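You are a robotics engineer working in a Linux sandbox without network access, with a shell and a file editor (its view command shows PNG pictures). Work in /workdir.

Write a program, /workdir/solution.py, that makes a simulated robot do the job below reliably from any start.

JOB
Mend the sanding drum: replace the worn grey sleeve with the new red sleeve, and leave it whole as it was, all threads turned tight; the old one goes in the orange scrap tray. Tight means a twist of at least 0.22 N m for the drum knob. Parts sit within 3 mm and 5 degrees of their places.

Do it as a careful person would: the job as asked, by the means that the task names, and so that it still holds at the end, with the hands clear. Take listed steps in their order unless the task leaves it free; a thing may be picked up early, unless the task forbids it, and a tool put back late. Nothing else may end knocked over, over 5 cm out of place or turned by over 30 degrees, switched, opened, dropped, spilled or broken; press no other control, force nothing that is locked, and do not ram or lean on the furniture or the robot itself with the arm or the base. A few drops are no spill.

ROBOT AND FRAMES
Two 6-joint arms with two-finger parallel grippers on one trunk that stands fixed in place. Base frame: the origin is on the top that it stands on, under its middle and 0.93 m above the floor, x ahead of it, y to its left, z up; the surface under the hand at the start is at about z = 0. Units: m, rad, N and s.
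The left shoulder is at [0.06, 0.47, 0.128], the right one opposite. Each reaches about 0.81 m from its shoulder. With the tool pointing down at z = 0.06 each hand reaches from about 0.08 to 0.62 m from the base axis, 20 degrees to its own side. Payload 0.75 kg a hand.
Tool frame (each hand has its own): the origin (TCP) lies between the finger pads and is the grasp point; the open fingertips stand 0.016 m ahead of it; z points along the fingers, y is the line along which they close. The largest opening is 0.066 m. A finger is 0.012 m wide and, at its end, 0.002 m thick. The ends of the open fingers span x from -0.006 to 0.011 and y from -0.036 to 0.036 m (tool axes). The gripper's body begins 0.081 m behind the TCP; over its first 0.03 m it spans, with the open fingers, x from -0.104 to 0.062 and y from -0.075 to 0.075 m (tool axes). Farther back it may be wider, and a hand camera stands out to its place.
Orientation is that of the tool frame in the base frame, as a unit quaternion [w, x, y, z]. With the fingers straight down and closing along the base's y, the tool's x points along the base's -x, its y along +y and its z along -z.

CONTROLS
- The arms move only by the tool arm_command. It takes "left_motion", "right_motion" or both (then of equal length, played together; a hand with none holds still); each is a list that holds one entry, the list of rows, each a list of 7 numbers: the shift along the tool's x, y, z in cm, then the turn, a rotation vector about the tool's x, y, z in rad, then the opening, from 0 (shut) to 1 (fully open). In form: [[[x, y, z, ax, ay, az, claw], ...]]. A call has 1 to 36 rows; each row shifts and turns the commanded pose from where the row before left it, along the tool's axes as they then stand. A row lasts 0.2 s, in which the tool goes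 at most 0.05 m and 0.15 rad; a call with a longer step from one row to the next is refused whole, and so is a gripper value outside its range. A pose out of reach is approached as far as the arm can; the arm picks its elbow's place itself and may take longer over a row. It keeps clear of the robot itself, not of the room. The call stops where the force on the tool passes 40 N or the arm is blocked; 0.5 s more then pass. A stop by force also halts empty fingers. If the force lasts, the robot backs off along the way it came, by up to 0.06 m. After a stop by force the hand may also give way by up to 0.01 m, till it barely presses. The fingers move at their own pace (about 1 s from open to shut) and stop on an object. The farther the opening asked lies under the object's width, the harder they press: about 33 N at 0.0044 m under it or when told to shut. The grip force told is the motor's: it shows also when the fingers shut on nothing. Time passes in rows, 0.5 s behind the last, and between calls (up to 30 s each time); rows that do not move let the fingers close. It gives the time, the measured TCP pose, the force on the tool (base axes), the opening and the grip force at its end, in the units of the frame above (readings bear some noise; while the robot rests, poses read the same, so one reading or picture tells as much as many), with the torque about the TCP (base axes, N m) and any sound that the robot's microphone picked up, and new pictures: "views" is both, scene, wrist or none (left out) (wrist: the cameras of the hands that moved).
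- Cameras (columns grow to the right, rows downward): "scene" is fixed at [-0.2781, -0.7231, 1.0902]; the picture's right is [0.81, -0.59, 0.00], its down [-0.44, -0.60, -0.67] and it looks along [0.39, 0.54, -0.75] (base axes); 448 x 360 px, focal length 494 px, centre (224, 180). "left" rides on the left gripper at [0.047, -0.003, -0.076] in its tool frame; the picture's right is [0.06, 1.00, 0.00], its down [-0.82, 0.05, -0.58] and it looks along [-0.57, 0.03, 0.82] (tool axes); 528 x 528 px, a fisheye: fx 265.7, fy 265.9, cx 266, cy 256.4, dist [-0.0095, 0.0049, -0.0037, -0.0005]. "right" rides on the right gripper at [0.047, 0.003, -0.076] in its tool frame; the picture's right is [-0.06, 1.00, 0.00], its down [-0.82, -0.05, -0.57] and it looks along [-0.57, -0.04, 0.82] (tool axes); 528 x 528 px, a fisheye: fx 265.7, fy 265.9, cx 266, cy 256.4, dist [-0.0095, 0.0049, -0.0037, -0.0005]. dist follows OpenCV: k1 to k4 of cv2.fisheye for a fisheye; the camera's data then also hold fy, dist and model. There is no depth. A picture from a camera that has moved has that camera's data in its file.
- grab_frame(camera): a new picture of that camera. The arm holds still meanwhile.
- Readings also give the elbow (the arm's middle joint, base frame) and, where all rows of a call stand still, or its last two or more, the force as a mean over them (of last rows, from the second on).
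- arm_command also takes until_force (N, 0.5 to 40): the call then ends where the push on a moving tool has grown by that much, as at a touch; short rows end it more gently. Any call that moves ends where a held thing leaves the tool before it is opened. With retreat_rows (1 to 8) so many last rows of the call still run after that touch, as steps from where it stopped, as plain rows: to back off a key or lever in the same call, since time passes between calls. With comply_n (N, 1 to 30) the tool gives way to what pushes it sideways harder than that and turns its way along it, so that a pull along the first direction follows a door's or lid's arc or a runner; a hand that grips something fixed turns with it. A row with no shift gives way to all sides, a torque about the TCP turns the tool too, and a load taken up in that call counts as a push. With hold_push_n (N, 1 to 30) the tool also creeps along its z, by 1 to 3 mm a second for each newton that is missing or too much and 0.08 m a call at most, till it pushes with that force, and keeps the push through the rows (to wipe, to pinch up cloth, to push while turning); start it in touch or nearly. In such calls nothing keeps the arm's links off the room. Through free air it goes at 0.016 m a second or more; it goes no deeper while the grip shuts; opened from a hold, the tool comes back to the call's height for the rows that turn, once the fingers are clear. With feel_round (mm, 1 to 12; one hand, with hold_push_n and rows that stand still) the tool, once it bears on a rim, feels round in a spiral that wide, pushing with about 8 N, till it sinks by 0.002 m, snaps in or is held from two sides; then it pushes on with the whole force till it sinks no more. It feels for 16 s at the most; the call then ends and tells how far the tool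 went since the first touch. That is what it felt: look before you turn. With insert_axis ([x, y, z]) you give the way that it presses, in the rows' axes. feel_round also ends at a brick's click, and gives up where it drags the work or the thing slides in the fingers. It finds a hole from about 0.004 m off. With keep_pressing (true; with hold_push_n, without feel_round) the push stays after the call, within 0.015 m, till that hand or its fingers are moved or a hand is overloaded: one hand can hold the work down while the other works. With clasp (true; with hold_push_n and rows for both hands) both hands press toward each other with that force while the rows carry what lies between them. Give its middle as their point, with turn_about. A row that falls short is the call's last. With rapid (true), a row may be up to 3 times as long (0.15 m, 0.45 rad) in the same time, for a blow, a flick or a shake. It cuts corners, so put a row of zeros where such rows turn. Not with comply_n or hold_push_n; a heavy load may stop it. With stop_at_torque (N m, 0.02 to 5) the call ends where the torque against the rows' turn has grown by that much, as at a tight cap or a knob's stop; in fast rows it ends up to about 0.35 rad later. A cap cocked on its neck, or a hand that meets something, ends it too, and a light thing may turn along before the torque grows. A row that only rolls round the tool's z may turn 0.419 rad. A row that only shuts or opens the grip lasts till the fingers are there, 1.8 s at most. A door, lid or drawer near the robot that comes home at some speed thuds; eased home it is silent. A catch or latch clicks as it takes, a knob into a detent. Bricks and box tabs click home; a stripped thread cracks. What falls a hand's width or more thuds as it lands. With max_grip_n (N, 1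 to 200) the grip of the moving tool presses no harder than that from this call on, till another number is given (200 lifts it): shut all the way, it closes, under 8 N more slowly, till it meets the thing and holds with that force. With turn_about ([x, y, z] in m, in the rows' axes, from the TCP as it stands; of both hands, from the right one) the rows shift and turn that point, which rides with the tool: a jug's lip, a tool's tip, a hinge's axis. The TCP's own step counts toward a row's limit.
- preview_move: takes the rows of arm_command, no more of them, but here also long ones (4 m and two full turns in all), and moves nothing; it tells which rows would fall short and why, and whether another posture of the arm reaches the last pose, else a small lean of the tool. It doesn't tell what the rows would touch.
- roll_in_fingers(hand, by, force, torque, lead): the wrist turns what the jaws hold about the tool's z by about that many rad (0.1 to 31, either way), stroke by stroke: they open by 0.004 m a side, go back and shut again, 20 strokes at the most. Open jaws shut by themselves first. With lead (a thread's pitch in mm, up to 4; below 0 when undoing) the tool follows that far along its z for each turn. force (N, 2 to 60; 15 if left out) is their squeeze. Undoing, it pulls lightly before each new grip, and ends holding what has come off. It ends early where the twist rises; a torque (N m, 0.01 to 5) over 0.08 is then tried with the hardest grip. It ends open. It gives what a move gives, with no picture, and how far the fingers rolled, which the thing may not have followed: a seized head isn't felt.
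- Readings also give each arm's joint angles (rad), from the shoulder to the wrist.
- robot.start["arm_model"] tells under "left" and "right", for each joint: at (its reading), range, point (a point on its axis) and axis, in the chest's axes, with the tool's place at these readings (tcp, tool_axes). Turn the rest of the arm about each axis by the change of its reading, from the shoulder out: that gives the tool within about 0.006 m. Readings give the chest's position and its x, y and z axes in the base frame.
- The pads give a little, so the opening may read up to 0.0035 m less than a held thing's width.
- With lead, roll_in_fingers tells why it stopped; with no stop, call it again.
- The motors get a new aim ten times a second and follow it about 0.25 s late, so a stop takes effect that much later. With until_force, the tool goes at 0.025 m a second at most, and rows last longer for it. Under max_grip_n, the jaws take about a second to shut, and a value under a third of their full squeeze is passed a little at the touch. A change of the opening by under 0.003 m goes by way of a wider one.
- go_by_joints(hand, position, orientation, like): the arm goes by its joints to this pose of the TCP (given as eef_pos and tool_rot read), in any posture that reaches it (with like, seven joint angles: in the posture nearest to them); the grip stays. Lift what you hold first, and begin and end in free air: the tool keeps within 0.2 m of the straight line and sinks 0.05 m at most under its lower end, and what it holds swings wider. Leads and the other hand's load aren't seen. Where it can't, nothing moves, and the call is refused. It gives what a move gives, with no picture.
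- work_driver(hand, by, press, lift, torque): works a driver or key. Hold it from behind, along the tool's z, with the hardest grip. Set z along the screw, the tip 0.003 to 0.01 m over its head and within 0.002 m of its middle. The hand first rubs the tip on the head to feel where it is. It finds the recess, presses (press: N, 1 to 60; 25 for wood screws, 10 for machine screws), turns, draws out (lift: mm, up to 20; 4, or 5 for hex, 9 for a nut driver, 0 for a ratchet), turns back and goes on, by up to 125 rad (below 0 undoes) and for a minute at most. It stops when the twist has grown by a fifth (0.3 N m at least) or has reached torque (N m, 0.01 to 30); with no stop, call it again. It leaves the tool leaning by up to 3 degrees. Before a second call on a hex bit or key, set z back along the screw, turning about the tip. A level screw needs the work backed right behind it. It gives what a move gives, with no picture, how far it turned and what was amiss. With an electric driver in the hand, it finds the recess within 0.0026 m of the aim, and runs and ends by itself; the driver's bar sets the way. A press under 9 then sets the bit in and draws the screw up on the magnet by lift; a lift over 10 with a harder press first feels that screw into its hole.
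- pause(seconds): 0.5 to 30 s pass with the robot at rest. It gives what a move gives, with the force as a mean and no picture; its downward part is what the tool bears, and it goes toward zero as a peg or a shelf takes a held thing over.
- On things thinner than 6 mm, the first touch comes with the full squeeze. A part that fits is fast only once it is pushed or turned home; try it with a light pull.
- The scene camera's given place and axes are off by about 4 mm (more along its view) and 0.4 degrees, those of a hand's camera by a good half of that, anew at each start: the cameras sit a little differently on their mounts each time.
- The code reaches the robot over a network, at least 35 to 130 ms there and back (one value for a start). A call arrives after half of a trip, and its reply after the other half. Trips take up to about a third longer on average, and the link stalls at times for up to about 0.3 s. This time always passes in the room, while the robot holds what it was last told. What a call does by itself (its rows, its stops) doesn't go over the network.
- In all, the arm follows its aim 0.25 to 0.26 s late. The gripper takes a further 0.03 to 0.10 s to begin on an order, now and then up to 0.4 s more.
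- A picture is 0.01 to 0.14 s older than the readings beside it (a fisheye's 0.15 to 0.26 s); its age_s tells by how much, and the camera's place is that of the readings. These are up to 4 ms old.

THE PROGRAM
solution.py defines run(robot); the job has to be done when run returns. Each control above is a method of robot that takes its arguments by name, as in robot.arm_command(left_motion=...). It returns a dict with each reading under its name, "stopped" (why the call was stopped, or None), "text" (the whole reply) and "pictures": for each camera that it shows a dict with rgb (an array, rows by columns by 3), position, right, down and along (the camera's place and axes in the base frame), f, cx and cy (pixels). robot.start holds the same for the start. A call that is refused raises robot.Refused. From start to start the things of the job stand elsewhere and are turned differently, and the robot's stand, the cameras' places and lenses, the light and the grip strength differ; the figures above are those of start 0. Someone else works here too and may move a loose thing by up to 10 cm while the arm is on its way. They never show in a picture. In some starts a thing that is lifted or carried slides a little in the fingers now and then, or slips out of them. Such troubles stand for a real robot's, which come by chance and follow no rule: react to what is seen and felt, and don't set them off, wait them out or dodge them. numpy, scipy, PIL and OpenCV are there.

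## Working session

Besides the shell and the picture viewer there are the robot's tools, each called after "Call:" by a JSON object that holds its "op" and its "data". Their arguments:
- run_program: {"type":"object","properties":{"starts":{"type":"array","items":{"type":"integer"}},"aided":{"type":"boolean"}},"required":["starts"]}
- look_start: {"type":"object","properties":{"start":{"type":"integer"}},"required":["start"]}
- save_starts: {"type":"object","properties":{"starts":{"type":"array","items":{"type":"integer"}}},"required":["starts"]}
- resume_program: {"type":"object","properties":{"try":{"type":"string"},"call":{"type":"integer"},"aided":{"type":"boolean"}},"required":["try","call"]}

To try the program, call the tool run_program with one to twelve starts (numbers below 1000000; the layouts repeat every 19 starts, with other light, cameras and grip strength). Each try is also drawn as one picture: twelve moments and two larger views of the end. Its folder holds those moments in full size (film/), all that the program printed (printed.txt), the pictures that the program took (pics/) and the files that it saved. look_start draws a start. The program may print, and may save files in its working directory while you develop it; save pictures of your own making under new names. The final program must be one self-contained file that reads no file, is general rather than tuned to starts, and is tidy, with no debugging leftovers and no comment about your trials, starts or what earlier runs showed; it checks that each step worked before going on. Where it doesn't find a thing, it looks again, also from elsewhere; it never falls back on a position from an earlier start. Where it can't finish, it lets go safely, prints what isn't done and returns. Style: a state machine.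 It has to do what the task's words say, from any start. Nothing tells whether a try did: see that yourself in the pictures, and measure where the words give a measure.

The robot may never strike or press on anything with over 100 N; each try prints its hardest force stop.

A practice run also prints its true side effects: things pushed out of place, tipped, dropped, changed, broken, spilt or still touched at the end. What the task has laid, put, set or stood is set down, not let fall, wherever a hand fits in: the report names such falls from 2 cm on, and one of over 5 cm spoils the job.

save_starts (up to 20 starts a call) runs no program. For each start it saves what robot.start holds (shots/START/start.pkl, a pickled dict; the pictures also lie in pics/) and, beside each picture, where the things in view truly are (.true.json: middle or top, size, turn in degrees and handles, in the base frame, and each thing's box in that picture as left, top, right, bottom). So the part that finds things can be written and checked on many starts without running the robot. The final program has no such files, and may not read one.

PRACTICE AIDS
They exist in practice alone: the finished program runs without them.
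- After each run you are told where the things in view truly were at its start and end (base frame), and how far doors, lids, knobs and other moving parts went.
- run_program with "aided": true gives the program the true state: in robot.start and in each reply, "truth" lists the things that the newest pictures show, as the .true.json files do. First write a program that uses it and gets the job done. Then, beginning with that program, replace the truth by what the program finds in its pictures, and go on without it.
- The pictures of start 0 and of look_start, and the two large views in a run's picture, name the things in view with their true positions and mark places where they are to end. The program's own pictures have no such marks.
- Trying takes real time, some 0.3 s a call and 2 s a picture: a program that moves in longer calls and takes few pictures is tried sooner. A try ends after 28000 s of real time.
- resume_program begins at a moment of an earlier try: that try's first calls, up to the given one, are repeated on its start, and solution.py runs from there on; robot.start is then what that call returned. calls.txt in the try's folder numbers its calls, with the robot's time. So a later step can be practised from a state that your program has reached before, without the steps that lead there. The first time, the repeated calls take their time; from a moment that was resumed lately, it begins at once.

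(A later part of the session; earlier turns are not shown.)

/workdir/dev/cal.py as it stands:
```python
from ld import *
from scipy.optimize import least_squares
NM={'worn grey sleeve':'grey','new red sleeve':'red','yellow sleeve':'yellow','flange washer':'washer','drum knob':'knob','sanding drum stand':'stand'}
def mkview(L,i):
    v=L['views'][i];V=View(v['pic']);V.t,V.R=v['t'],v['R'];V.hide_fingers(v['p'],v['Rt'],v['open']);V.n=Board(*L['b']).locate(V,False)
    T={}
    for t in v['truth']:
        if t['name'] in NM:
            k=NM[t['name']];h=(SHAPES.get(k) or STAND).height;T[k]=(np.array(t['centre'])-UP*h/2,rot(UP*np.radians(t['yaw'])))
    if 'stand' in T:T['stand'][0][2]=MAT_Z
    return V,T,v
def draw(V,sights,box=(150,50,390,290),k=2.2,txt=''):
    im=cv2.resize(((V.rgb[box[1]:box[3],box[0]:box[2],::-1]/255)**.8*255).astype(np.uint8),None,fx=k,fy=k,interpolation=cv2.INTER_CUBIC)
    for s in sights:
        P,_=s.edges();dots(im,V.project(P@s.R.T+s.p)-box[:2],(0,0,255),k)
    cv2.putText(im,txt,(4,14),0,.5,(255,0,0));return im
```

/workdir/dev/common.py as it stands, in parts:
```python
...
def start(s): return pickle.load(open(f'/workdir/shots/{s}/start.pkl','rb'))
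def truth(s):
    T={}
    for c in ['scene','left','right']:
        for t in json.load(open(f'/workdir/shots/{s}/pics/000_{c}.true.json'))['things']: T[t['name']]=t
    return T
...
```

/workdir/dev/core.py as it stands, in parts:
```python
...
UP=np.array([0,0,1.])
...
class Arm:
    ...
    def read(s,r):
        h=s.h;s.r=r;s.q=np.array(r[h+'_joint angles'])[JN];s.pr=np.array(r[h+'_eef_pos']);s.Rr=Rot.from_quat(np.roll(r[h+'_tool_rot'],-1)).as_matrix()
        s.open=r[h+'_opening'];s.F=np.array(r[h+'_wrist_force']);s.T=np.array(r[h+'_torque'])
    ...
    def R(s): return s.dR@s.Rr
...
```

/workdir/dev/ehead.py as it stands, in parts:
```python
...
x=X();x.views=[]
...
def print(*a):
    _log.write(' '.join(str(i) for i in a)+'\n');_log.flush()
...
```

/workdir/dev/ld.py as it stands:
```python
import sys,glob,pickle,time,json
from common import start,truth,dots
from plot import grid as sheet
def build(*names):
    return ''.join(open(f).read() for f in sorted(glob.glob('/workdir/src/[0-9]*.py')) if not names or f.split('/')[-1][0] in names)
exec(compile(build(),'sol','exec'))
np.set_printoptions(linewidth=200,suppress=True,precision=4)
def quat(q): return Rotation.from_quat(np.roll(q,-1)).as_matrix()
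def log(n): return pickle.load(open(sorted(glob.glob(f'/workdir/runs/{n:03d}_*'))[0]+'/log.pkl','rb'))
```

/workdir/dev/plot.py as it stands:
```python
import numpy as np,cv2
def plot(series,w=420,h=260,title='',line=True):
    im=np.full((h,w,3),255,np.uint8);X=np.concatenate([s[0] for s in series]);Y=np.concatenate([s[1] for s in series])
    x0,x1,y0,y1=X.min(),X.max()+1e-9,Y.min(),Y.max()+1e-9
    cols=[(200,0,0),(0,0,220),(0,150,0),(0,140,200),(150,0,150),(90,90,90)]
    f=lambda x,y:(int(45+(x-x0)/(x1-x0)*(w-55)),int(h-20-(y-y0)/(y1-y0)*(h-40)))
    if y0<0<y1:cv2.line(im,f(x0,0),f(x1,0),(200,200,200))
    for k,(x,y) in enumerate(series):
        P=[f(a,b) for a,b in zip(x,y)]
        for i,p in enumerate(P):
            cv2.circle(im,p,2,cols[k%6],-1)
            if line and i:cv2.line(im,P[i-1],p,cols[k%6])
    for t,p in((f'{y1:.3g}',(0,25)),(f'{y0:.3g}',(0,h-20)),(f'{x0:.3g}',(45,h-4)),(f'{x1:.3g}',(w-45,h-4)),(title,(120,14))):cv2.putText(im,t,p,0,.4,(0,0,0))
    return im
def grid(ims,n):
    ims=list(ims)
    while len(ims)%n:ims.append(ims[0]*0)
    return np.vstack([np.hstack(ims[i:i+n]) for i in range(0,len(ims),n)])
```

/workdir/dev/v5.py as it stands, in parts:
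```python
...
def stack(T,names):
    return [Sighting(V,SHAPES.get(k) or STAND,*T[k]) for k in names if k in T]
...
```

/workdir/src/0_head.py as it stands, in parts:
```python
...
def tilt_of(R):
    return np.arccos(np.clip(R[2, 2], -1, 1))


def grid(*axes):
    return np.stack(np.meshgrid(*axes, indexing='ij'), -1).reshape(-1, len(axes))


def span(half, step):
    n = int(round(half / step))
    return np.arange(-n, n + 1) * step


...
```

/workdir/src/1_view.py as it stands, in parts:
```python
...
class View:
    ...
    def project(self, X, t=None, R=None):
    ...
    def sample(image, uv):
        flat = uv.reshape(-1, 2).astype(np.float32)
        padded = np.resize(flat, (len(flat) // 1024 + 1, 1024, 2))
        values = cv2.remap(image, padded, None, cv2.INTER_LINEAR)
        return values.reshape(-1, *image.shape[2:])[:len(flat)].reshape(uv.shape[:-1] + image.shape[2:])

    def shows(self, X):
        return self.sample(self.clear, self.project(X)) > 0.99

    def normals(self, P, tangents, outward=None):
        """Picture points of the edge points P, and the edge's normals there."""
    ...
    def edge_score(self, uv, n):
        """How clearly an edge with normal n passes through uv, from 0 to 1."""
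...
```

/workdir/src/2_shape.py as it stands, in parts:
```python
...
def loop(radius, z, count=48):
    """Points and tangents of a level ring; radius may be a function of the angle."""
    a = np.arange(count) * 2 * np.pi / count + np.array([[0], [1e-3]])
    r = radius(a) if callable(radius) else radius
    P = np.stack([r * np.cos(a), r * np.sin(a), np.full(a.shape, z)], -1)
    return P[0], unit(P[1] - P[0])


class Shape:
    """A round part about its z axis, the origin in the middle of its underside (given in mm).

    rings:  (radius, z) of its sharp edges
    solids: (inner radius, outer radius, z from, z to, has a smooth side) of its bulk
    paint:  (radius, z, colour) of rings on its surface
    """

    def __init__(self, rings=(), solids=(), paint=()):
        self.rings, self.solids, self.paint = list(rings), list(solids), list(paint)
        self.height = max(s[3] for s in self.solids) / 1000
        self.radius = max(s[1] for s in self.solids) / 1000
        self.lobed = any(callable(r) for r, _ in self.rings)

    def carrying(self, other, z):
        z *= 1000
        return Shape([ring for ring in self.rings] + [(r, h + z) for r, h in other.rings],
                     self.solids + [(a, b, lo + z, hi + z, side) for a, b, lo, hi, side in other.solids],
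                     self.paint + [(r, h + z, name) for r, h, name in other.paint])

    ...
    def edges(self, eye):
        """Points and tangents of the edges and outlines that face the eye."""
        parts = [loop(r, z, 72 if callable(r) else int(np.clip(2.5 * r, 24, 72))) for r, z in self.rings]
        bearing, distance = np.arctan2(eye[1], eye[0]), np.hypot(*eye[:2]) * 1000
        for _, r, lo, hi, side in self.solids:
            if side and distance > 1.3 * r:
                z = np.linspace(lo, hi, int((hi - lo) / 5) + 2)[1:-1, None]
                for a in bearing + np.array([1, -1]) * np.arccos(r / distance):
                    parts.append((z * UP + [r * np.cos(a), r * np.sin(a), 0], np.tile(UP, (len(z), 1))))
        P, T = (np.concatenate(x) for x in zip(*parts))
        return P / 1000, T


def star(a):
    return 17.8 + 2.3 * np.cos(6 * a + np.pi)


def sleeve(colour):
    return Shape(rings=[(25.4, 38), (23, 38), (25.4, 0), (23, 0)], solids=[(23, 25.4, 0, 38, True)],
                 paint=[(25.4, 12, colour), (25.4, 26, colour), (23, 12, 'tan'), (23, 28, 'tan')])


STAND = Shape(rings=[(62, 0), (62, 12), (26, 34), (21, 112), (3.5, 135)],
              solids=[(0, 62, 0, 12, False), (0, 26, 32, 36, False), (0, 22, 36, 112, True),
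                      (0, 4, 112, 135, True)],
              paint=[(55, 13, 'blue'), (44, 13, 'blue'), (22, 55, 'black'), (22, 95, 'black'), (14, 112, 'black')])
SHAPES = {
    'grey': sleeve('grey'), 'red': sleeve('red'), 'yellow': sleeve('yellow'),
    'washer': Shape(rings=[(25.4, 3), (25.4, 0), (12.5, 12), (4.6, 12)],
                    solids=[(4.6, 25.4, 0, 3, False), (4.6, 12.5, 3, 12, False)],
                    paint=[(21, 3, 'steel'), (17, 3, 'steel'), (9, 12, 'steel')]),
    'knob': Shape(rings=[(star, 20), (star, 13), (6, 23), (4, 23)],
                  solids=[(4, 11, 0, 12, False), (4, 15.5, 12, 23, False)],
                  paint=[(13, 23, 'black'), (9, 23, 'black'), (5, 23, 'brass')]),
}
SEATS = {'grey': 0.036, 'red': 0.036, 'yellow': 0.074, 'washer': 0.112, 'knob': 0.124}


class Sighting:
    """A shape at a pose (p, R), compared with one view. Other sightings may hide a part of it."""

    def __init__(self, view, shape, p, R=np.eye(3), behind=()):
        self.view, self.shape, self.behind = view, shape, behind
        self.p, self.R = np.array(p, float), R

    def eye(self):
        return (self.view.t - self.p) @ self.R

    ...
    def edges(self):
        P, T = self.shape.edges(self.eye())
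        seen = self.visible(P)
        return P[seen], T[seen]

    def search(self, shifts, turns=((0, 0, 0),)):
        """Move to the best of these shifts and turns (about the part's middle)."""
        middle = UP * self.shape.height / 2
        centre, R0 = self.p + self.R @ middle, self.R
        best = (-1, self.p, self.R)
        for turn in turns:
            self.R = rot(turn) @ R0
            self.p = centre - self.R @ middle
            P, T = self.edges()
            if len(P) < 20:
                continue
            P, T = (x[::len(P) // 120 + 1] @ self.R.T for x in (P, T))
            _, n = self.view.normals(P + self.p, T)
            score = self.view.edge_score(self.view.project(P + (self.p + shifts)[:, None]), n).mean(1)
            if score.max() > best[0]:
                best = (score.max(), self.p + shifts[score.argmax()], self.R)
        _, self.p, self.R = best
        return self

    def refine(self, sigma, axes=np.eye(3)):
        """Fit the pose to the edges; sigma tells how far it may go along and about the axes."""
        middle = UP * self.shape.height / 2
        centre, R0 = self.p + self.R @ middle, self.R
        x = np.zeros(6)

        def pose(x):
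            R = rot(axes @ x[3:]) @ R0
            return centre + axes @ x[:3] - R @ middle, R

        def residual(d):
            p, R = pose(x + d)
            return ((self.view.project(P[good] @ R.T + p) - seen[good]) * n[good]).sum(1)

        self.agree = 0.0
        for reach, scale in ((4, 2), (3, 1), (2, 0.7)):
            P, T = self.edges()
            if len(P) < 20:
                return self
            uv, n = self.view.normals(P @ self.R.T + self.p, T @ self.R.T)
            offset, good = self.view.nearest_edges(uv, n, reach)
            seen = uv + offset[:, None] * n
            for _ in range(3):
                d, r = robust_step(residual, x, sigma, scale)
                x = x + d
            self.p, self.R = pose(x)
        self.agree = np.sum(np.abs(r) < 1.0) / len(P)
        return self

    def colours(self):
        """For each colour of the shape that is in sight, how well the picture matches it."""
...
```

```bash
cd /workdir/src; python - <<'E'
s=open('2_shape.py').read()
a=s.index('def star(a)');b=s.index('SEATS =')
s=s[:a]+'''def star(a):
    return 18.0 - 2.3 * np.cos(6 * a)


def sleeve(colour):
    return Shape(rings=[(25.7, 38), (23.8, 38), (25.7, 0), (23.8, 0)], solids=[(23.8, 25.7, 0, 38, True)],
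                 paint=[(25.7, 12, colour), (25.7, 26, colour), (23.8, 12, 'tan'), (23.8, 28, 'tan')])


STAND = Shape(rings=[(62, 0), (61.8, 14.5), (25.4, 35), (21.2, 112), (3.8, 135)],
              solids=[(0, 62, 0, 14.5, False), (0, 25.4, 32, 35, False), (0, 22.3, 35, 111, True),
                      (0, 4, 111, 135, True)],
              paint=[(55, 15, 'blue'), (44, 15, 'blue'), (22.3, 55, 'black'), (22.3, 95, 'black'),
                     (14, 112, 'black')])
SHAPES = {
    'grey': sleeve('grey'), 'red': sleeve('red'), 'yellow': sleeve('yellow'),
    'washer': Shape(rings=[(25.6, 2.4), (25.5, 0), (12.5, 12.2), (4.4, 12), (4.4, 0)],
                    solids=[(4.4, 25.5, 0, 2.4, False), (4.4, 12.5, 2.4, 12, False)],
                    paint=[(21, 2.4, 'steel'), (17, 2.4, 'steel'), (9, 12, 'steel')]),
    'knob': Shape(rings=[(star, 20), (star, 13), (5.9, 23), (4.2, 23)],
                  solids=[(4, 11, 0, 12, False), (4, 15.5, 12, 23, False)],
                  paint=[(13, 23, 'black'), (9, 23, 'black'), (5, 23, 'brass')]),
}
'''+s[b:]
open('2_shape.py','w').write(s)
E
cd ../dev; cat > v6.py <<'E'
from cal import *
Ls={n:log(n) for n in(8,11,13)};ims=[]
# silhouette of the knob: ray by ray from the ring's centre, intersected with several heights
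rows=[]
for n,i in((8,0),(8,1),(8,22),(11,52),(11,53),(13,7),(13,9),(13,10),(13,11),(11,29),(11,33)):
    V,T,v=mkview(Ls[n],i);ring=Shape(rings=[(5.9,23),(4.2,23)],solids=[(4,15,12,23,False)])
    s=Sighting(V,ring,*T['knob']).search(grid(span(.004,.0005),span(.004,.0005),[0])).refine([.003,.003,1e-5,1e-5,1e-5,1e-5])
    out=[]
    for z in(.013,.020):
        a=np.radians(np.arange(0,360,5));rr=np.arange(.013,.026,.0001)
        X=np.stack([rr*np.cos(a)[:,None],rr*np.sin(a)[:,None],z+0*rr*a[:,None]],-1)@s.R.T+s.p
        L=V.sample(V.rgb,V.project(X)).mean(2);g=(L[:,4:]-L[:,:-4])*(L[:,:-4]<110);r=rr[2+g.argmax(1)]
        e=s.eye();facing=np.cos(a-np.arctan2(e[1],e[0]));ok=V.shows(X[:,-1])&(g.max(1)>8)&((facing>.8) if z<.015 else (facing<.2))
        rows+=[(z,aa,x*1000,f) for aa,x,f in zip(a[ok],r[ok],facing[ok])]
rows=np.array(rows)
for z in(.013,.020):
    d=rows[rows[:,0]==z];w=np.ones(len(d))
    A=np.c_[np.ones(len(d)),np.cos(6*d[:,1]),np.sin(6*d[:,1]),np.cos(12*d[:,1]),d[:,3]*(z>.015)]
    for it in range(10):c=np.linalg.lstsq(A*w[:,None],d[:,2]*w,rcond=None)[0];r=d[:,2]-A@c;w=1/(1+(r/.4)**2)
    print(z,c,np.median(abs(r)),len(d))
E
python v6.py
```

```text
0.013 [18.9894 -2.2281  0.0444 -0.0793  0.    ] 0.17568685020274444 111
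0.02 [19.2004 -2.2984  0.0307  0.0413 -0.5526] 0.2522227573392293 383
```

```bash
cd /workdir/src; python - <<'E'
s=open('2_shape.py').read()
s=s.replace("    rings:  (radius, z) of its sharp edges\n","    rings:  (radius, z, side) of its edges; side is 1 or -1 where only the near or far half shows\n")
s=s.replace("Shape([ring for ring in self.rings] + [(r, h + z) for r, h in other.rings],","Shape(self.rings + [(r, h + z, side) for r, h, side in other.rings],")
s=s.replace("any(callable(r) for r, _ in self.rings)","any(callable(ring[0]) for ring in self.rings)")
s=s.replace("""        parts = [loop(r, z, 72 if callable(r) else int(np.clip(2.5 * r, 24, 72))) for r, z in self.rings]
""","""        parts = []
        for r, z, side in self.rings:
            P, T = loop(r, z, 72 if callable(r) else int(np.clip(2.5 * r, 24, 72)))
            keep = side * (np.cross(T, UP) * (eye * 1000 - P)).sum(1) >= 0
            parts.append((P[keep], T[keep]))
""")
a=s.index('def star(a)');b=s.index('SEATS =')
s=s[:a]+'''def star(a):
    return 19.0 - 2.3 * np.cos(6 * a)


def sleeve(colour):
    return Shape(rings=[(25.7, 38, 0), (23.8, 38, 0), (25.7, 0, 1), (23.8, 0, -1)],
                 solids=[(23.8, 25.7, 0, 38, True)],
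                 paint=[(25.7, 12, colour), (25.7, 26, colour), (23.8, 12, 'tan'), (23.8, 28, 'tan')])


STAND = Shape(rings=[(62, 0, 1), (61.8, 14.5, 0), (25.4, 35, 0), (21.2, 112, -1), (3.8, 135, 0)],
              solids=[(0, 62, 0, 14.5, False), (0, 25.4, 32, 35, False), (0, 22.3, 35, 111, True),
                      (0, 4, 111, 135, True)],
              paint=[(55, 15, 'blue'), (44, 15, 'blue'), (22.3, 55, 'black'), (22.3, 95, 'black'),
                     (14, 112, 'black')])
SHAPES = {
    'grey': sleeve('grey'), 'red': sleeve('red'), 'yellow': sleeve('yellow'),
    'washer': Shape(rings=[(25.6, 2.4, -1), (25.5, 0, 1), (12.5, 12.2, 0), (4.4, 12, 0), (4.4, 0, -1)],
                    solids=[(4.4, 25.5, 0, 2.4, False), (4.4, 12.5, 2.4, 12, False)],
                    paint=[(21, 2.4, 'steel'), (17, 2.4, 'steel'), (9, 12, 'steel')]),
    'knob': Shape(rings=[(star, 21, -1), (star, 13, 1), (5.9, 23, 0), (4.2, 23, 0)],
                  solids=[(4, 11, 0, 12, False), (4, 16.7, 12, 23, False)],
                  paint=[(13, 23, 'black'), (9, 23, 'black'), (5, 23, 'brass')]),
}
'''+s[b:]
s=s.replace("'knob': 0.124}\n","""'knob': 0.124}


def drum(parts):
    shape = STAND
    for name in parts:
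        shape = shape.carrying(SHAPES[name], SEATS[name])
    return shape
""")
open('2_shape.py','w').write(s)
E
cd ../dev; cat > v7.py <<'E'
from cal import *
Ls={n:log(n) for n in(8,9,11)};ims=[]
def test(n,i,k,on,show=False):
    V,T,v=mkview(Ls[n],i);Rt=v['Rt'];t0=time.time()
    p0,R0=T[k];p0=p0+Rt@[.003,0,-.002];sh=SHAPES[k]
    s=Sighting(V,sh,p0,R0).search(grid(span(.008,.001),span(.001,.001),span(.008,.001))@Rt.T,[Rt[:,1]*a for a in span(.3,.06)]).refine([.004,.001,.004,.02,.15,.1 if sh.lobed else 1e-4],Rt)
    d=Sighting(V,drum(on),T['stand'][0],behind=[s]).search(grid(span(.006,.001),span(.006,.001),[0])).refine([.004,.004,.0003,.002,.002,1e-4])
    tt={NM.get(t['name']):t for t in v['truth']};mid=s.p+s.R@UP*sh.height/2;top=d.p+d.R@UP*.125
    print(n,i,k,'held-truth',((mid-tt[k]['centre'])*1000).round(1),'stand-truth',((top-T['stand'][0])*1000).round(1)[:2],'rel err',((mid-tt[k]['centre']-top+T['stand'][0])*1000).round(1)[:2],'tilt',round(np.degrees(tilt_of(s.R)),1),tt[k]['tilt'],'in tool',((mid-v['p'])@Rt*1000).round(1),round(s.agree,2),round(d.agree,2),{a:round(b,2) for a,b in {**d.colours(),**s.colours()}.items()},round(time.time()-t0,1))
    if show:ims.append(draw(V,[s,d],txt=f'{n} {i}'))
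for i in(0,1,2,5,7,12,15,17,20,22):test(9,i,'grey',[],i==2)
for i in(29,30,31):test(9,i,'yellow',['grey'],i==30)
for i in(37,38,39,42,44,47,49,52,54,59,60):test(9,i,'washer',['grey','yellow'],i in(39,52))
for i in(18,20,21,23,24):test(11,i,'knob',['grey','yellow','washer'],i in(18,21))
test(8,18,'knob',['grey','yellow','washer'])
cv2.imwrite('z.png',sheet(ims,3))
E
python v7.py
```

```text
9 0 grey held-truth [-0.1  0.8  1.4] stand-truth [-0.3  0.2] rel err [0.2 0.7] tilt 0.4 0 in tool [ 1.3 -0.5 19.2] 0.92 0.76 {'blue': 0.85, 'black': 0.66, 'grey': 0.39, 'tan': 0.7} 0.4
9 1 grey held-truth [-0.6  0.5  1.4] stand-truth [-1.2  0. ] rel err [0.6 0.4] tilt 0.8 1 in tool [ 1.4 -0.2 19.2] 0.9 0.76 {'blue': 0.84, 'black': 0.36, 'grey': 0.36, 'tan': 0.62} 0.3
9 2 grey held-truth [-0.9  0.2  0.8] stand-truth [-1.2 -0.3] rel err [0.2 0.5] tilt 1.1 1 in tool [ 1.4 -0.6 19.3] 0.93 0.79 {'blue': 0.82, 'black': 0.39, 'grey': 0.35, 'tan': 0.64} 0.4
9 5 grey held-truth [0.1 0.9 1. ] stand-truth [-0.8 -0.1] rel err [0.9 0.9] tilt 6.6 7 in tool [ 1.7  0.2 19. ] 0.89 0.73 {'blue': 0.89, 'black': 0.43, 'grey': 0.37, 'tan': 0.66} 0.3
9 7 grey held-truth [-0.9 -0.1  1.4] stand-truth [-0.9 -0.2] rel err [-0.1  0. ] tilt 6.3 6 in tool [ 2.  0. 19.] 0.9 0.76 {'blue': 0.82, 'black': 0.28, 'grey': 0.35, 'tan': 0.61} 0.3
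9 12 grey held-truth [-0.5  0.6  0.8] stand-truth [-0.9  0.3] rel err [0.4 0.3] tilt 6.3 6 in tool [ 2.  -0.5 19.1] 0.86 0.74 {'blue': 0.86, 'black': 0.16, 'grey': 0.36, 'tan': 0.62} 0.3
9 15 grey held-truth [-0.2  0.5  1. ] stand-truth [-0.5  0.4] rel err [0.3 0.1] tilt 5.6 6 in tool [ 0.8  0.3 17.8] 0.87 0.7 {'blue': 0.82, 'black': 0.58, 'grey': 0.38, 'tan': 0.71} 0.3
9 17 grey held-truth [-0.6  1.   1. ] stand-truth [-0.9  0.2] rel err [0.3 0.8] tilt 5.8 6 in tool [ 1.  -0.1 17.9] 0.91 0.76 {'blue': 0.8, 'black': 0.39, 'grey': 0.39, 'tan': 0.64} 0.3
9 20 grey held-truth [-0.9  0.2  0.9] stand-truth [-1.1  0.1] rel err [0.3 0. ] tilt 1.4 1 in tool [ 1.5 -0.1 17.6] 0.88 0.76 {'blue': 0.82, 'black': 0.56, 'grey': 0.33, 'tan': 0.67} 0.3
9 22 grey held-truth [-0.9  0.3  0.3] stand-truth [-0.9  0.1] rel err [-0.   0.2] tilt 1.5 2 in tool [ 1.6 -0.  17.7] 0.87 0.73 {'blue': 0.82, 'black': 0.29, 'grey': 0.34, 'tan': 0.64} 0.3
9 29 yellow held-truth [-0.7  0.9  1.8] stand-truth [-0.3  1. ] rel err [-0.4 -0. ] tilt 1.9 2 in tool [-0.  -0.1 20. ] 0.88 0.73 {'blue': 0.86, 'black': 0.39, 'grey': 0.45, 'tan': 0.74, 'yellow': 0.47} 0.3
9 30 yellow held-truth [-0.4  0.6  1.1] stand-truth [-0.7  1.1] rel err [ 0.2 -0.5] tilt 1.1 1 in tool [-0.  0. 20.] 0.9 0.73 {'blue': 0.84, 'black': 0.11, 'grey': 0.45, 'tan': 0.67, 'yellow': 0.45} 0.3
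9 31 yellow held-truth [-0.3 -0.8  1.1] stand-truth [-0.8 -0.1] rel err [ 0.5 -0.7] tilt 0.8 1 in tool [-0.1 -0.4 20. ] 0.87 0.74 {'blue': 0.8, 'black': 0.09, 'grey': 0.43, 'tan': 0.67, 'yellow': 0.46} 0.4
9 37 washer held-truth [ 1.   1.2 -3.2] stand-truth [0.3 1.8] rel err [ 0.7 -0.6] tilt 11.0 3 in tool [-0.5 -1.1 20.4] 0.56 0.82 {'blue': 0.85, 'black': 0.36, 'grey': 0.34, 'tan': 0.37, 'yellow': 0.22, 'steel': 0.69} 0.4
9 38 washer held-truth [ 1.4  1.8 -1.9] stand-truth [0.3 2.1] rel err [ 1.1 -0.3] tilt 2.9 1 in tool [-1.6 -0.  19.4] 0.78 0.87 {'blue': 0.86, 'black': 0.05, 'grey': 0.42, 'tan': 0.22, 'yellow': 0.36, 'steel': 0.69} 0.4
9 39 washer held-truth [-1.5  1.1  5. ] stand-truth [0.3 1.9] rel err [-1.8 -0.8] tilt 3.1 1 in tool [ 1.4 -1.1 12.1] 0.56 0.87 {'blue': 0.87, 'black': 0.03, 'grey': 0.41, 'tan': 0.31, 'yellow': 0.35, 'steel': 0.7} 0.4
9 42 washer held-truth [ 1.5  1.8 -2.5] stand-truth [0.1 1.9] rel err [ 1.4 -0.1] tilt 2.9 1 in tool [-1.7 -0.6 19.4] 0.84 0.78 {'blue': 0.87, 'black': 0.05, 'grey': 0.41, 'tan': 0.29, 'yellow': 0.31, 'steel': 0.69} 0.4
9 44 washer held-truth [-3.7 -0.1  8.3] stand-truth [0.1 2.5] rel err [-3.8 -2.5] tilt 17.1 1 in tool [ 3.3 -2.9  8.4] 0.53 0.86 {'blue': 0.9, 'black': 0.01, 'grey': 0.41, 'tan': 0.1, 'yellow': 0.33, 'steel': 0.64} 0.4
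9 47 washer held-truth [-0.6  2.3  0.4] stand-truth [0.  1.9] rel err [-0.6  0.4] tilt 3.5 4 in tool [ 0.3 -0.2 15.9] 0.91 0.77 {'blue': 0.86, 'black': 0.07, 'grey': 0.41, 'tan': 0.33, 'yellow': 0.33, 'steel': 0.74} 0.4
9 49 washer held-truth [ 1.   2.2 -0.2] stand-truth [0.3 2. ] rel err [0.7 0.2] tilt 4.0 4 in tool [-0.4 -0.2 16.4] 0.8 0.84 {'blue': 0.88, 'grey': 0.44, 'yellow': 0.38, 'steel': 0.74} 0.4
9 52 washer held-truth [-2.4  1.1  7.6] stand-truth [0.5 2.4] rel err [-2.9 -1.2] tilt 9.4 4 in tool [ 2.3 -2.   9.4] 0.49 0.81 {'blue': 0.9, 'grey': 0.44, 'yellow': 0.37, 'steel': 0.73} 0.4
9 54 washer held-truth [-0.2  1.1  0.5] stand-truth [0.2 0.7] rel err [-0.3  0.4] tilt 3.5 3 in tool [-0.  -0.5 16.1] 0.91 0.87 {'blue': 0.85, 'grey': 0.45, 'yellow': 0.42, 'steel': 0.74} 0.4
9 59 washer held-truth [-0.1  1.8  0.1] stand-truth [0.1 1.3] rel err [-0.2  0.5] tilt 3.6 3 in tool [ 0.  0. 16.] 0.88 0.85 {'blue': 0.85, 'black': 0.05, 'grey': 0.42, 'tan': 0.12, 'yellow': 0.36, 'steel': 0.74} 0.4
9 60 washer held-truth [0.3 1.1 0.7] stand-truth [0.2 0.9] rel err [0.1 0.2] tilt 3.7 4 in tool [ 0.  -0.2 16.2] 0.88 0.83 {'blue': 0.87, 'grey': 0.44, 'tan': 0.04, 'yellow': 0.38, 'steel': 0.74} 0.4
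11 18 knob held-truth [ 0.6 -0.2 -0.5] stand-truth [-0.2  0.6] rel err [ 0.7 -0.8] tilt 0.9 1 in tool [-1.3 -0.3 20. ] 0.95 0.81 {'blue': 0.68, 'grey': 0.57, 'yellow': 0.26, 'steel': 0.43, 'black': 0.75, 'brass': 0.75} 0.4
11 20 knob held-truth [ 0.3 -0.1 -0.3] stand-truth [0.1 0.2] rel err [ 0.1 -0.2] tilt 0.4 1 in tool [-0.8 -0.2 19.6] 0.95 0.82 {'blue': 0.69, 'grey': 0.55, 'yellow': 0.31, 'steel': 0.28, 'black': 0.75, 'brass': 0.74} 0.4
11 21 knob held-truth [ 0.2 -0.1 -0.3] stand-truth [0.  0.1] rel err [ 0.2 -0.2] tilt 0.5 1 in tool [-0.9 -0.2 19.7] 0.95 0.78 {'blue': 0.68, 'grey': 0.56, 'yellow': 0.31, 'steel': 0.29, 'black': 0.76, 'brass': 0.74} 0.4
11 23 knob held-truth [-0.2 -0.1 -0.7] stand-truth [-0.2  0.7] rel err [-0.  -0.8] tilt 0.5 1 in tool [-1.1 -0.2 19.7] 0.97 0.82 {'blue': 0.68, 'grey': 0.58, 'yellow': 0.33, 'steel': 0.23, 'black': 0.75, 'brass': 0.73} 0.6
11 24 knob held-truth [ 0.8 -0.2 -0. ] stand-truth [ 0.4 -0. ] rel err [ 0.4 -0.2] tilt 0.4 1 in tool [-0.8 -0.4 19.6] 0.98 0.8 {'blue': 0.67, 'grey': 0.56, 'yellow': 0.31, 'steel': 0.21, 'black': 0.78, 'brass': 0.74} 0.6
8 18 knob held-truth [ 1.2 -1.  -0.1] stand-truth [ 0.9 -1.2] rel err [0.3 0.2] tilt 0.7 1 in tool [ 0.  -0.3 13.7] 0.96 0.79 {'blue': 0.66, 'grey': 0.51, 'yellow': 0.29, 'steel': 0.43, 'black': 0.76, 'brass': 0.7} 0.6
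```

View /workdir/dev/z.png

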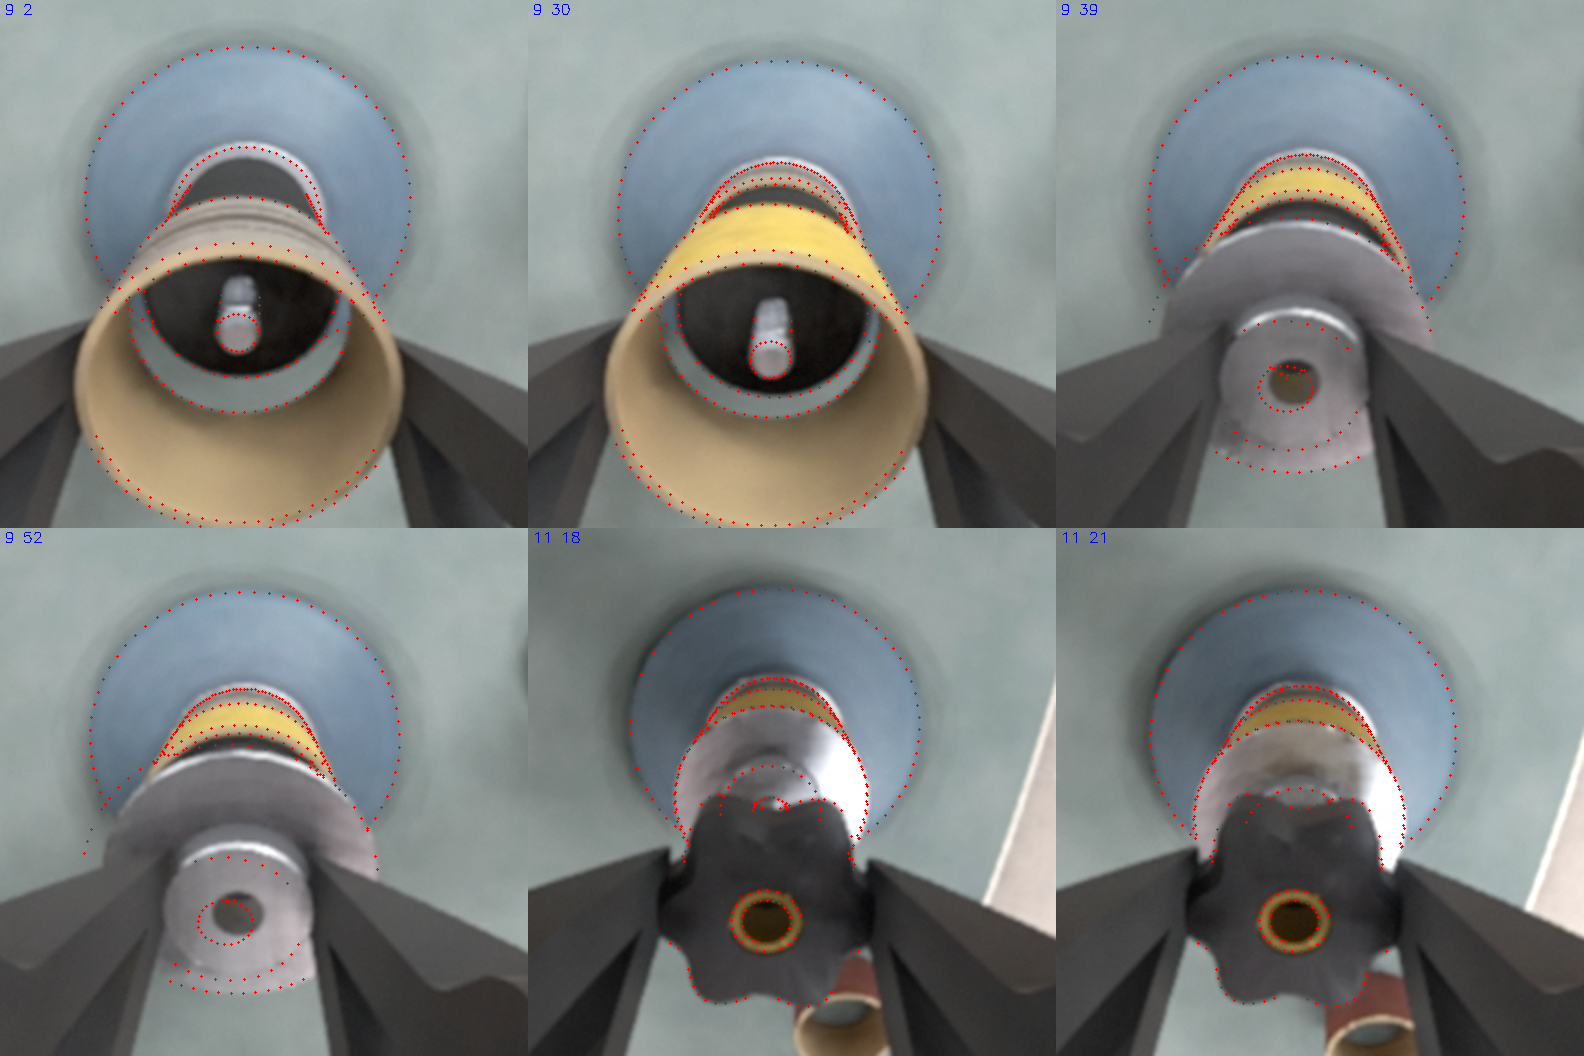

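```bash
cd /workdir/src; python - <<'E'
s=open('2_shape.py').read()
a=s.index('    def search(self, shifts');b=s.index('    def refine(')
s=s[:a]+'''    def search(self, shifts, turns, sigma, axes=np.eye(3)):
        """The best fit that starts from here or from one of these shifts and turns about the middle."""
        middle = UP * self.shape.height / 2
        ranked = []
        for turn in turns:
            R = rot(turn) @ self.R
            p = self.p + (self.R - R) @ middle
            P, T = Sighting(self.view, self.shape, p, R, self.behind).edges()
            if len(P) >= 20:
                P, T = (x[::len(P) // 100 + 1] @ R.T for x in (P, T))
                _, n = self.view.normals(P + p, T)
                score = self.view.edge_score(self.view.project(P + (p + shifts)[:, None]), n).mean(1)
                ranked.append((score.max(), p + shifts[score.argmax()], R))
        ranked.sort(key=lambda row: -row[0])
        starts = [row[1:] for row in ranked[:3]] + [(self.p, self.R)]
        fits = [Sighting(self.view, self.shape, p, R, self.behind).refine(sigma, axes) for p, R in starts]
        return max(fits, key=lambda fit: fit.agree)

'''+s[b:]
s=s.replace("        self.p, self.R = np.array(p, float), R\n","        self.p, self.R = np.array(p, float), R\n        self.agree = 0.0                # share of the visible edges that the fit explains\n").replace("        self.agree = 0.0\n        for reach","        for reach")
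open('2_shape.py','w').write(s)
s=open('../dev/v7.py').read()
s=s.replace(".search(grid(span(.008,.001),span(.001,.001),span(.008,.001))@Rt.T,[Rt[:,1]*a for a in span(.3,.06)]).refine(",".search(grid(span(.007,.0005),span(.0006,.0006),span(.008,.002))@np.array([[.9,0,.44],[0,1,0],[-.44,0,.9]])@Rt.T,[Rt[:,1]*a for a in span(.3,.06)],")
s=s.replace(".search(grid(span(.006,.001),span(.006,.001),[0])).refine([.004,.004,.0003,.002,.002,1e-4])",".search(grid(span(.006,.001),span(.006,.001),[0]),[UP*0],[.004,.004,.0003,.004,.004,1e-4])")
s=s.replace("p0=p0+Rt@[.003,0,-.002]","p0=(p0-v['p'])@Rt*[1,0,1]+[.003,0,-.002];p0=v['p']+Rt@p0")
open('../dev/v7.py','w').write(s)
E
cd ../dev; python v7.py | sed 's/{.*}//'; python - <<'E'
from ld import *
m=start(7)['arm_model']['right']
for k,v in m.items():print(k,v)
for s in range(19):print(s,[(n,t['centre'],t['size']) for n,t in truth(s).items() if 'centre' in t and not any(w in n for w in('sleeve','drum','washer','tray'))],start(s)['left_eef_pos'],start(s)['right_eef_pos'])
print(start(7).keys())
E
```

```text
9 0 grey held-truth [-0.1  0.8  1.4] stand-truth [-0.3  0.3] rel err [0.2 0.6] tilt 0.4 0 in tool [ 1.3 -0.5 19.2] 0.92 0.74  0.5
9 1 grey held-truth [-0.6  0.5  1.3] stand-truth [-1.4  0. ] rel err [0.7 0.4] tilt 0.8 1 in tool [ 1.4 -0.2 19.3] 0.9 0.79  0.5
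9 2 grey held-truth [-0.9  0.2  0.8] stand-truth [-1.4 -0.3] rel err [0.5 0.5] tilt 1.1 1 in tool [ 1.4 -0.6 19.3] 0.92 0.8  0.5
9 5 grey held-truth [0.1 0.9 1. ] stand-truth [-0.9 -0.1] rel err [1.  0.9] tilt 6.6 7 in tool [ 1.7  0.2 19. ] 0.88 0.75  0.5
9 7 grey held-truth [-0.9 -0.1  1.4] stand-truth [-0.9 -0.1] rel err [-0.  0.] tilt 6.3 6 in tool [ 2.  0. 19.] 0.91 0.79  0.3
9 12 grey held-truth [-0.5  0.6  0.8] stand-truth [-1.1  0.3] rel err [0.6 0.3] tilt 6.3 6 in tool [ 2.  -0.5 19.1] 0.86 0.76  0.3
9 15 grey held-truth [-0.2  0.5  1. ] stand-truth [-0.6  0.5] rel err [ 0.3 -0. ] tilt 5.6 6 in tool [ 0.8  0.3 17.8] 0.87 0.72  0.3
9 17 grey held-truth [-0.6  1.   1. ] stand-truth [-0.9  0.2] rel err [0.4 0.8] tilt 5.8 6 in tool [ 1.  -0.1 17.9] 0.9 0.76  0.4
9 20 grey held-truth [-0.9  0.2  0.9] stand-truth [-1.3  0.2] rel err [0.4 0. ] tilt 1.4 1 in tool [ 1.5 -0.1 17.6] 0.89 0.78  0.4
9 22 grey held-truth [-0.9  0.3  0.4] stand-truth [-1.   0.1] rel err [0.1 0.2] tilt 1.5 2 in tool [ 1.6 -0.  17.7] 0.89 0.74  0.4
9 29 yellow held-truth [-0.7  0.9  1.8] stand-truth [-0.3  1.1] rel err [-0.3 -0.2] tilt 2.0 2 in tool [-0.  -0.1 20. ] 0.87 0.73  0.4
9 30 yellow held-truth [-0.4  0.6  1.1] stand-truth [-0.8  1.1] rel err [ 0.4 -0.5] tilt 1.1 1 in tool [-0.  0. 20.] 0.9 0.74  0.4
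9 31 yellow held-truth [-0.3 -0.8  1.1] stand-truth [-0.9 -0.1] rel err [ 0.6 -0.7] tilt 0.8 1 in tool [-0.1 -0.4 20. ] 0.87 0.75  0.4
9 37 washer held-truth [0.1 2.4 1.5] stand-truth [0.3 1.9] rel err [-0.2  0.6] tilt 2.4 3 in tool [ 0.2  0.1 15.7] 0.9 0.81  0.4
9 38 washer held-truth [-0.5  1.9  1.3] stand-truth [0.3 2.1] rel err [-0.8 -0.2] tilt 0.8 1 in tool [ 0.2  0.  16.2] 0.86 0.87  0.4
9 39 washer held-truth [-0.2  2.4  1. ] stand-truth [0.4 2. ] rel err [-0.6  0.4] tilt 0.6 1 in tool [ 0.1  0.2 16.2] 0.92 0.89  0.4
9 42 washer held-truth [-0.3  1.9  0.7] stand-truth [0.2 2. ] rel err [-0.5 -0.1] tilt 1.0 1 in tool [ 0.1 -0.5 16.2] 0.9 0.8  0.5
9 44 washer held-truth [-0.6  2.8  0.4] stand-truth [0.2 2.5] rel err [-0.7  0.3] tilt 0.5 1 in tool [ 0.2 -0.1 16.3] 0.88 0.84  0.6
9 47 washer held-truth [-0.6  2.3  0.4] stand-truth [0.1 1.8] rel err [-0.7  0.5] tilt 3.5 4 in tool [ 0.3 -0.2 15.9] 0.93 0.79  0.6
9 49 washer held-truth [0.7 2.4 0.4] stand-truth [0.4 1.8] rel err [0.4 0.5] tilt 4.1 4 in tool [-0.1 -0.  15.9] 0.92 0.85  0.6
9 52 washer held-truth [-0.1  3.   1.2] stand-truth [0.5 2.4] rel err [-0.7  0.6] tilt 3.9 4 in tool [-0.  -0.1 15.9] 0.92 0.81  0.6
9 54 washer held-truth [-0.2  1.1  0.5] stand-truth [0.2 0.8] rel err [-0.4  0.3] tilt 3.7 3 in tool [-0.  -0.5 16.1] 0.92 0.87  0.4
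9 59 washer held-truth [-0.1  1.8  0.1] stand-truth [0.2 1.3] rel err [-0.3  0.5] tilt 3.6 3 in tool [ 0.  0. 16.] 0.88 0.85  0.4
9 60 washer held-truth [0.3 1.1 0.7] stand-truth [0.3 0.9] rel err [0.1 0.2] tilt 3.7 4 in tool [ 0.  -0.2 16.2] 0.88 0.82  0.4
11 18 knob held-truth [ 0.6 -0.2 -0.5] stand-truth [-0.2  0.6] rel err [ 0.7 -0.8] tilt 0.9 1 in tool [-1.3 -0.3 20. ] 0.95 0.82  0.5
11 20 knob held-truth [ 0.3 -0.1 -0.3] stand-truth [0.1 0.2] rel err [ 0.1 -0.2] tilt 0.4 1 in tool [-0.8 -0.2 19.6] 0.95 0.83  0.5
11 21 knob held-truth [ 0.2 -0.1 -0.3] stand-truth [-0.   0.1] rel err [ 0.2 -0.1] tilt 0.5 1 in tool [-0.9 -0.1 19.7] 0.96 0.77  0.5
11 23 knob held-truth [-0.2 -0.1 -0.7] stand-truth [-0.2  0.7] rel err [-0.  -0.8] tilt 0.5 1 in tool [-1.1 -0.2 19.7] 0.97 0.82  0.5
11 24 knob held-truth [ 0.8 -0.2 -0. ] stand-truth [ 0.4 -0.1] rel err [ 0.3 -0.2] tilt 0.4 1 in tool [-0.8 -0.4 19.6] 0.98 0.81  0.5
8 18 knob held-truth [ 1.2 -1.  -0.1] stand-truth [ 0.8 -1.3] rel err [0.4 0.2] tilt 0.7 1 in tool [ 0.  -0.3 13.7] 0.96 0.82  0.5
at [1.04807, 0.26389, 0.0, 1.02451, -0.00017, 1.86593, 1.04807]
range [[-3.05433, 3.05433], [-1.81514, 1.22173], [0.0, 0.0], [0.03491, 3.10669], [-3.05433, 3.05433], [-1.8326, 2.19911], [-3.05433, 3.05433]]
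point [[0.06, -0.47, -0.048], [0.06, -0.47, 0.0], [0.06, -0.47, 0.0], [0.1278, -0.3524, 0.2741], [0.2237, -0.1859, 0.3298], [0.2716, -0.1027, 0.3577], [0.2709, -0.1039, 0.253]]
axis [[0.0, 0.0, 1.0], [-0.8665, 0.4992, 0.0], [0.0, 0.0, 0.0], [-0.8665, 0.4992, 0.0], [0.4794, 0.8322, 0.2787], [-0.8665, 0.4992, -0.0001], [-0.0062, -0.0111, -0.9999]]
slides [False, False, False, False, False, False, False]
tcp [0.2704, -0.105, 0.158]
tool_axes [[-1.0, 0.0008, 0.0054], [0.0007, 0.9999, -0.0111], [-0.0054, -0.0111, -0.9999]]
0 [] [0.2681, 0.1125, 0.2862] [0.3149, -0.1629, 0.2867]
1 [('long cardboard box', [0.34, -0.68, 0.1], [0.76, 0.18, 0.2])] [0.3975, 0.47, 0.2829] [0.4003, -0.4489, 0.2873]
2 [] [0.2688, 0.1109, 0.2865] [0.3238, -0.1441, 0.2863]
3 [] [0.3969, 0.4702, 0.2815] [0.3046, -0.1815, 0.287]
4 [] [0.2929, 0.1999, 0.2869] [0.2862, -0.0478, 0.2848]
5 [('spare bar lamp', [0.177, 0.667, 0.011], [0.36, 0.07, 0.022]), ('long cardboard box', [0.39, -0.78, 0.1], [0.76, 0.18, 0.2])] [0.3967, 0.4704, 0.2839] [0.3311, -0.4229, 0.2879]
6 [('spare bar lamp', [0.128, 0.717, 0.011], [0.36, 0.07, 0.022])] [0.3004, 0.4701, 0.3263] [0.3073, -0.2845, 0.335]
7 [] [0.2734, 0.099, 0.2864] [0.2704, -0.1049, 0.2859]
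8 [('long cardboard box', [0.34, -0.73, 0.1], [0.76, 0.18, 0.2])] [0.3967, 0.4697, 0.2833] [0.3448, -0.3511, 0.2879]
9 [] [0.2808, 0.0744, 0.2854] [0.2878, -0.2055, 0.2875]
10 [] [0.27, 0.1065, 0.2866] [0.2743, -0.0951, 0.2854]
11 [] [0.2573, 0.1344, 0.3081] [0.3227, -0.1465, 0.2859]
12 [('spare bar lamp', [0.128, 0.667, 0.011], [0.36, 0.07, 0.022])] [0.3008, 0.4697, 0.3266] [0.2507, -0.3354, 0.368]
13 [] [0.2817, 0.0717, 0.286] [0.3064, -0.1784, 0.2867]
14 [] [0.2855, 0.053, 0.2854] [0.2935, -0.1981, 0.2876]
15 [] [0.2667, 0.115, 0.3077] [0.2754, -0.0906, 0.2868]
16 [] [0.3108, 0.1711, 0.2863] [0.2847, -0.0574, 0.2856]
17 [] [0.2781, 0.0837, 0.2861] [0.2932, -0.1986, 0.2869]
18 [] [0.283, 0.0656, 0.2852] [0.2859, -0.209, 0.2875]
dict_keys(['stopped', 'text', 'time', 'left_eef_pos', 'left_tool_rot', 'left_wrist_force', 'left_torque', 'left_opening', 'left_grasp_force', 'left_joint angles', 'left_elbow', 'right_eef_pos', 'right_tool_rot', 'right_wrist_force', 'right_torque', 'right_opening', 'right_grasp_force', 'right_joint angles', 'right_elbow', 'chest position', 'chest axes', 'pictures', 'arm_model'])
```

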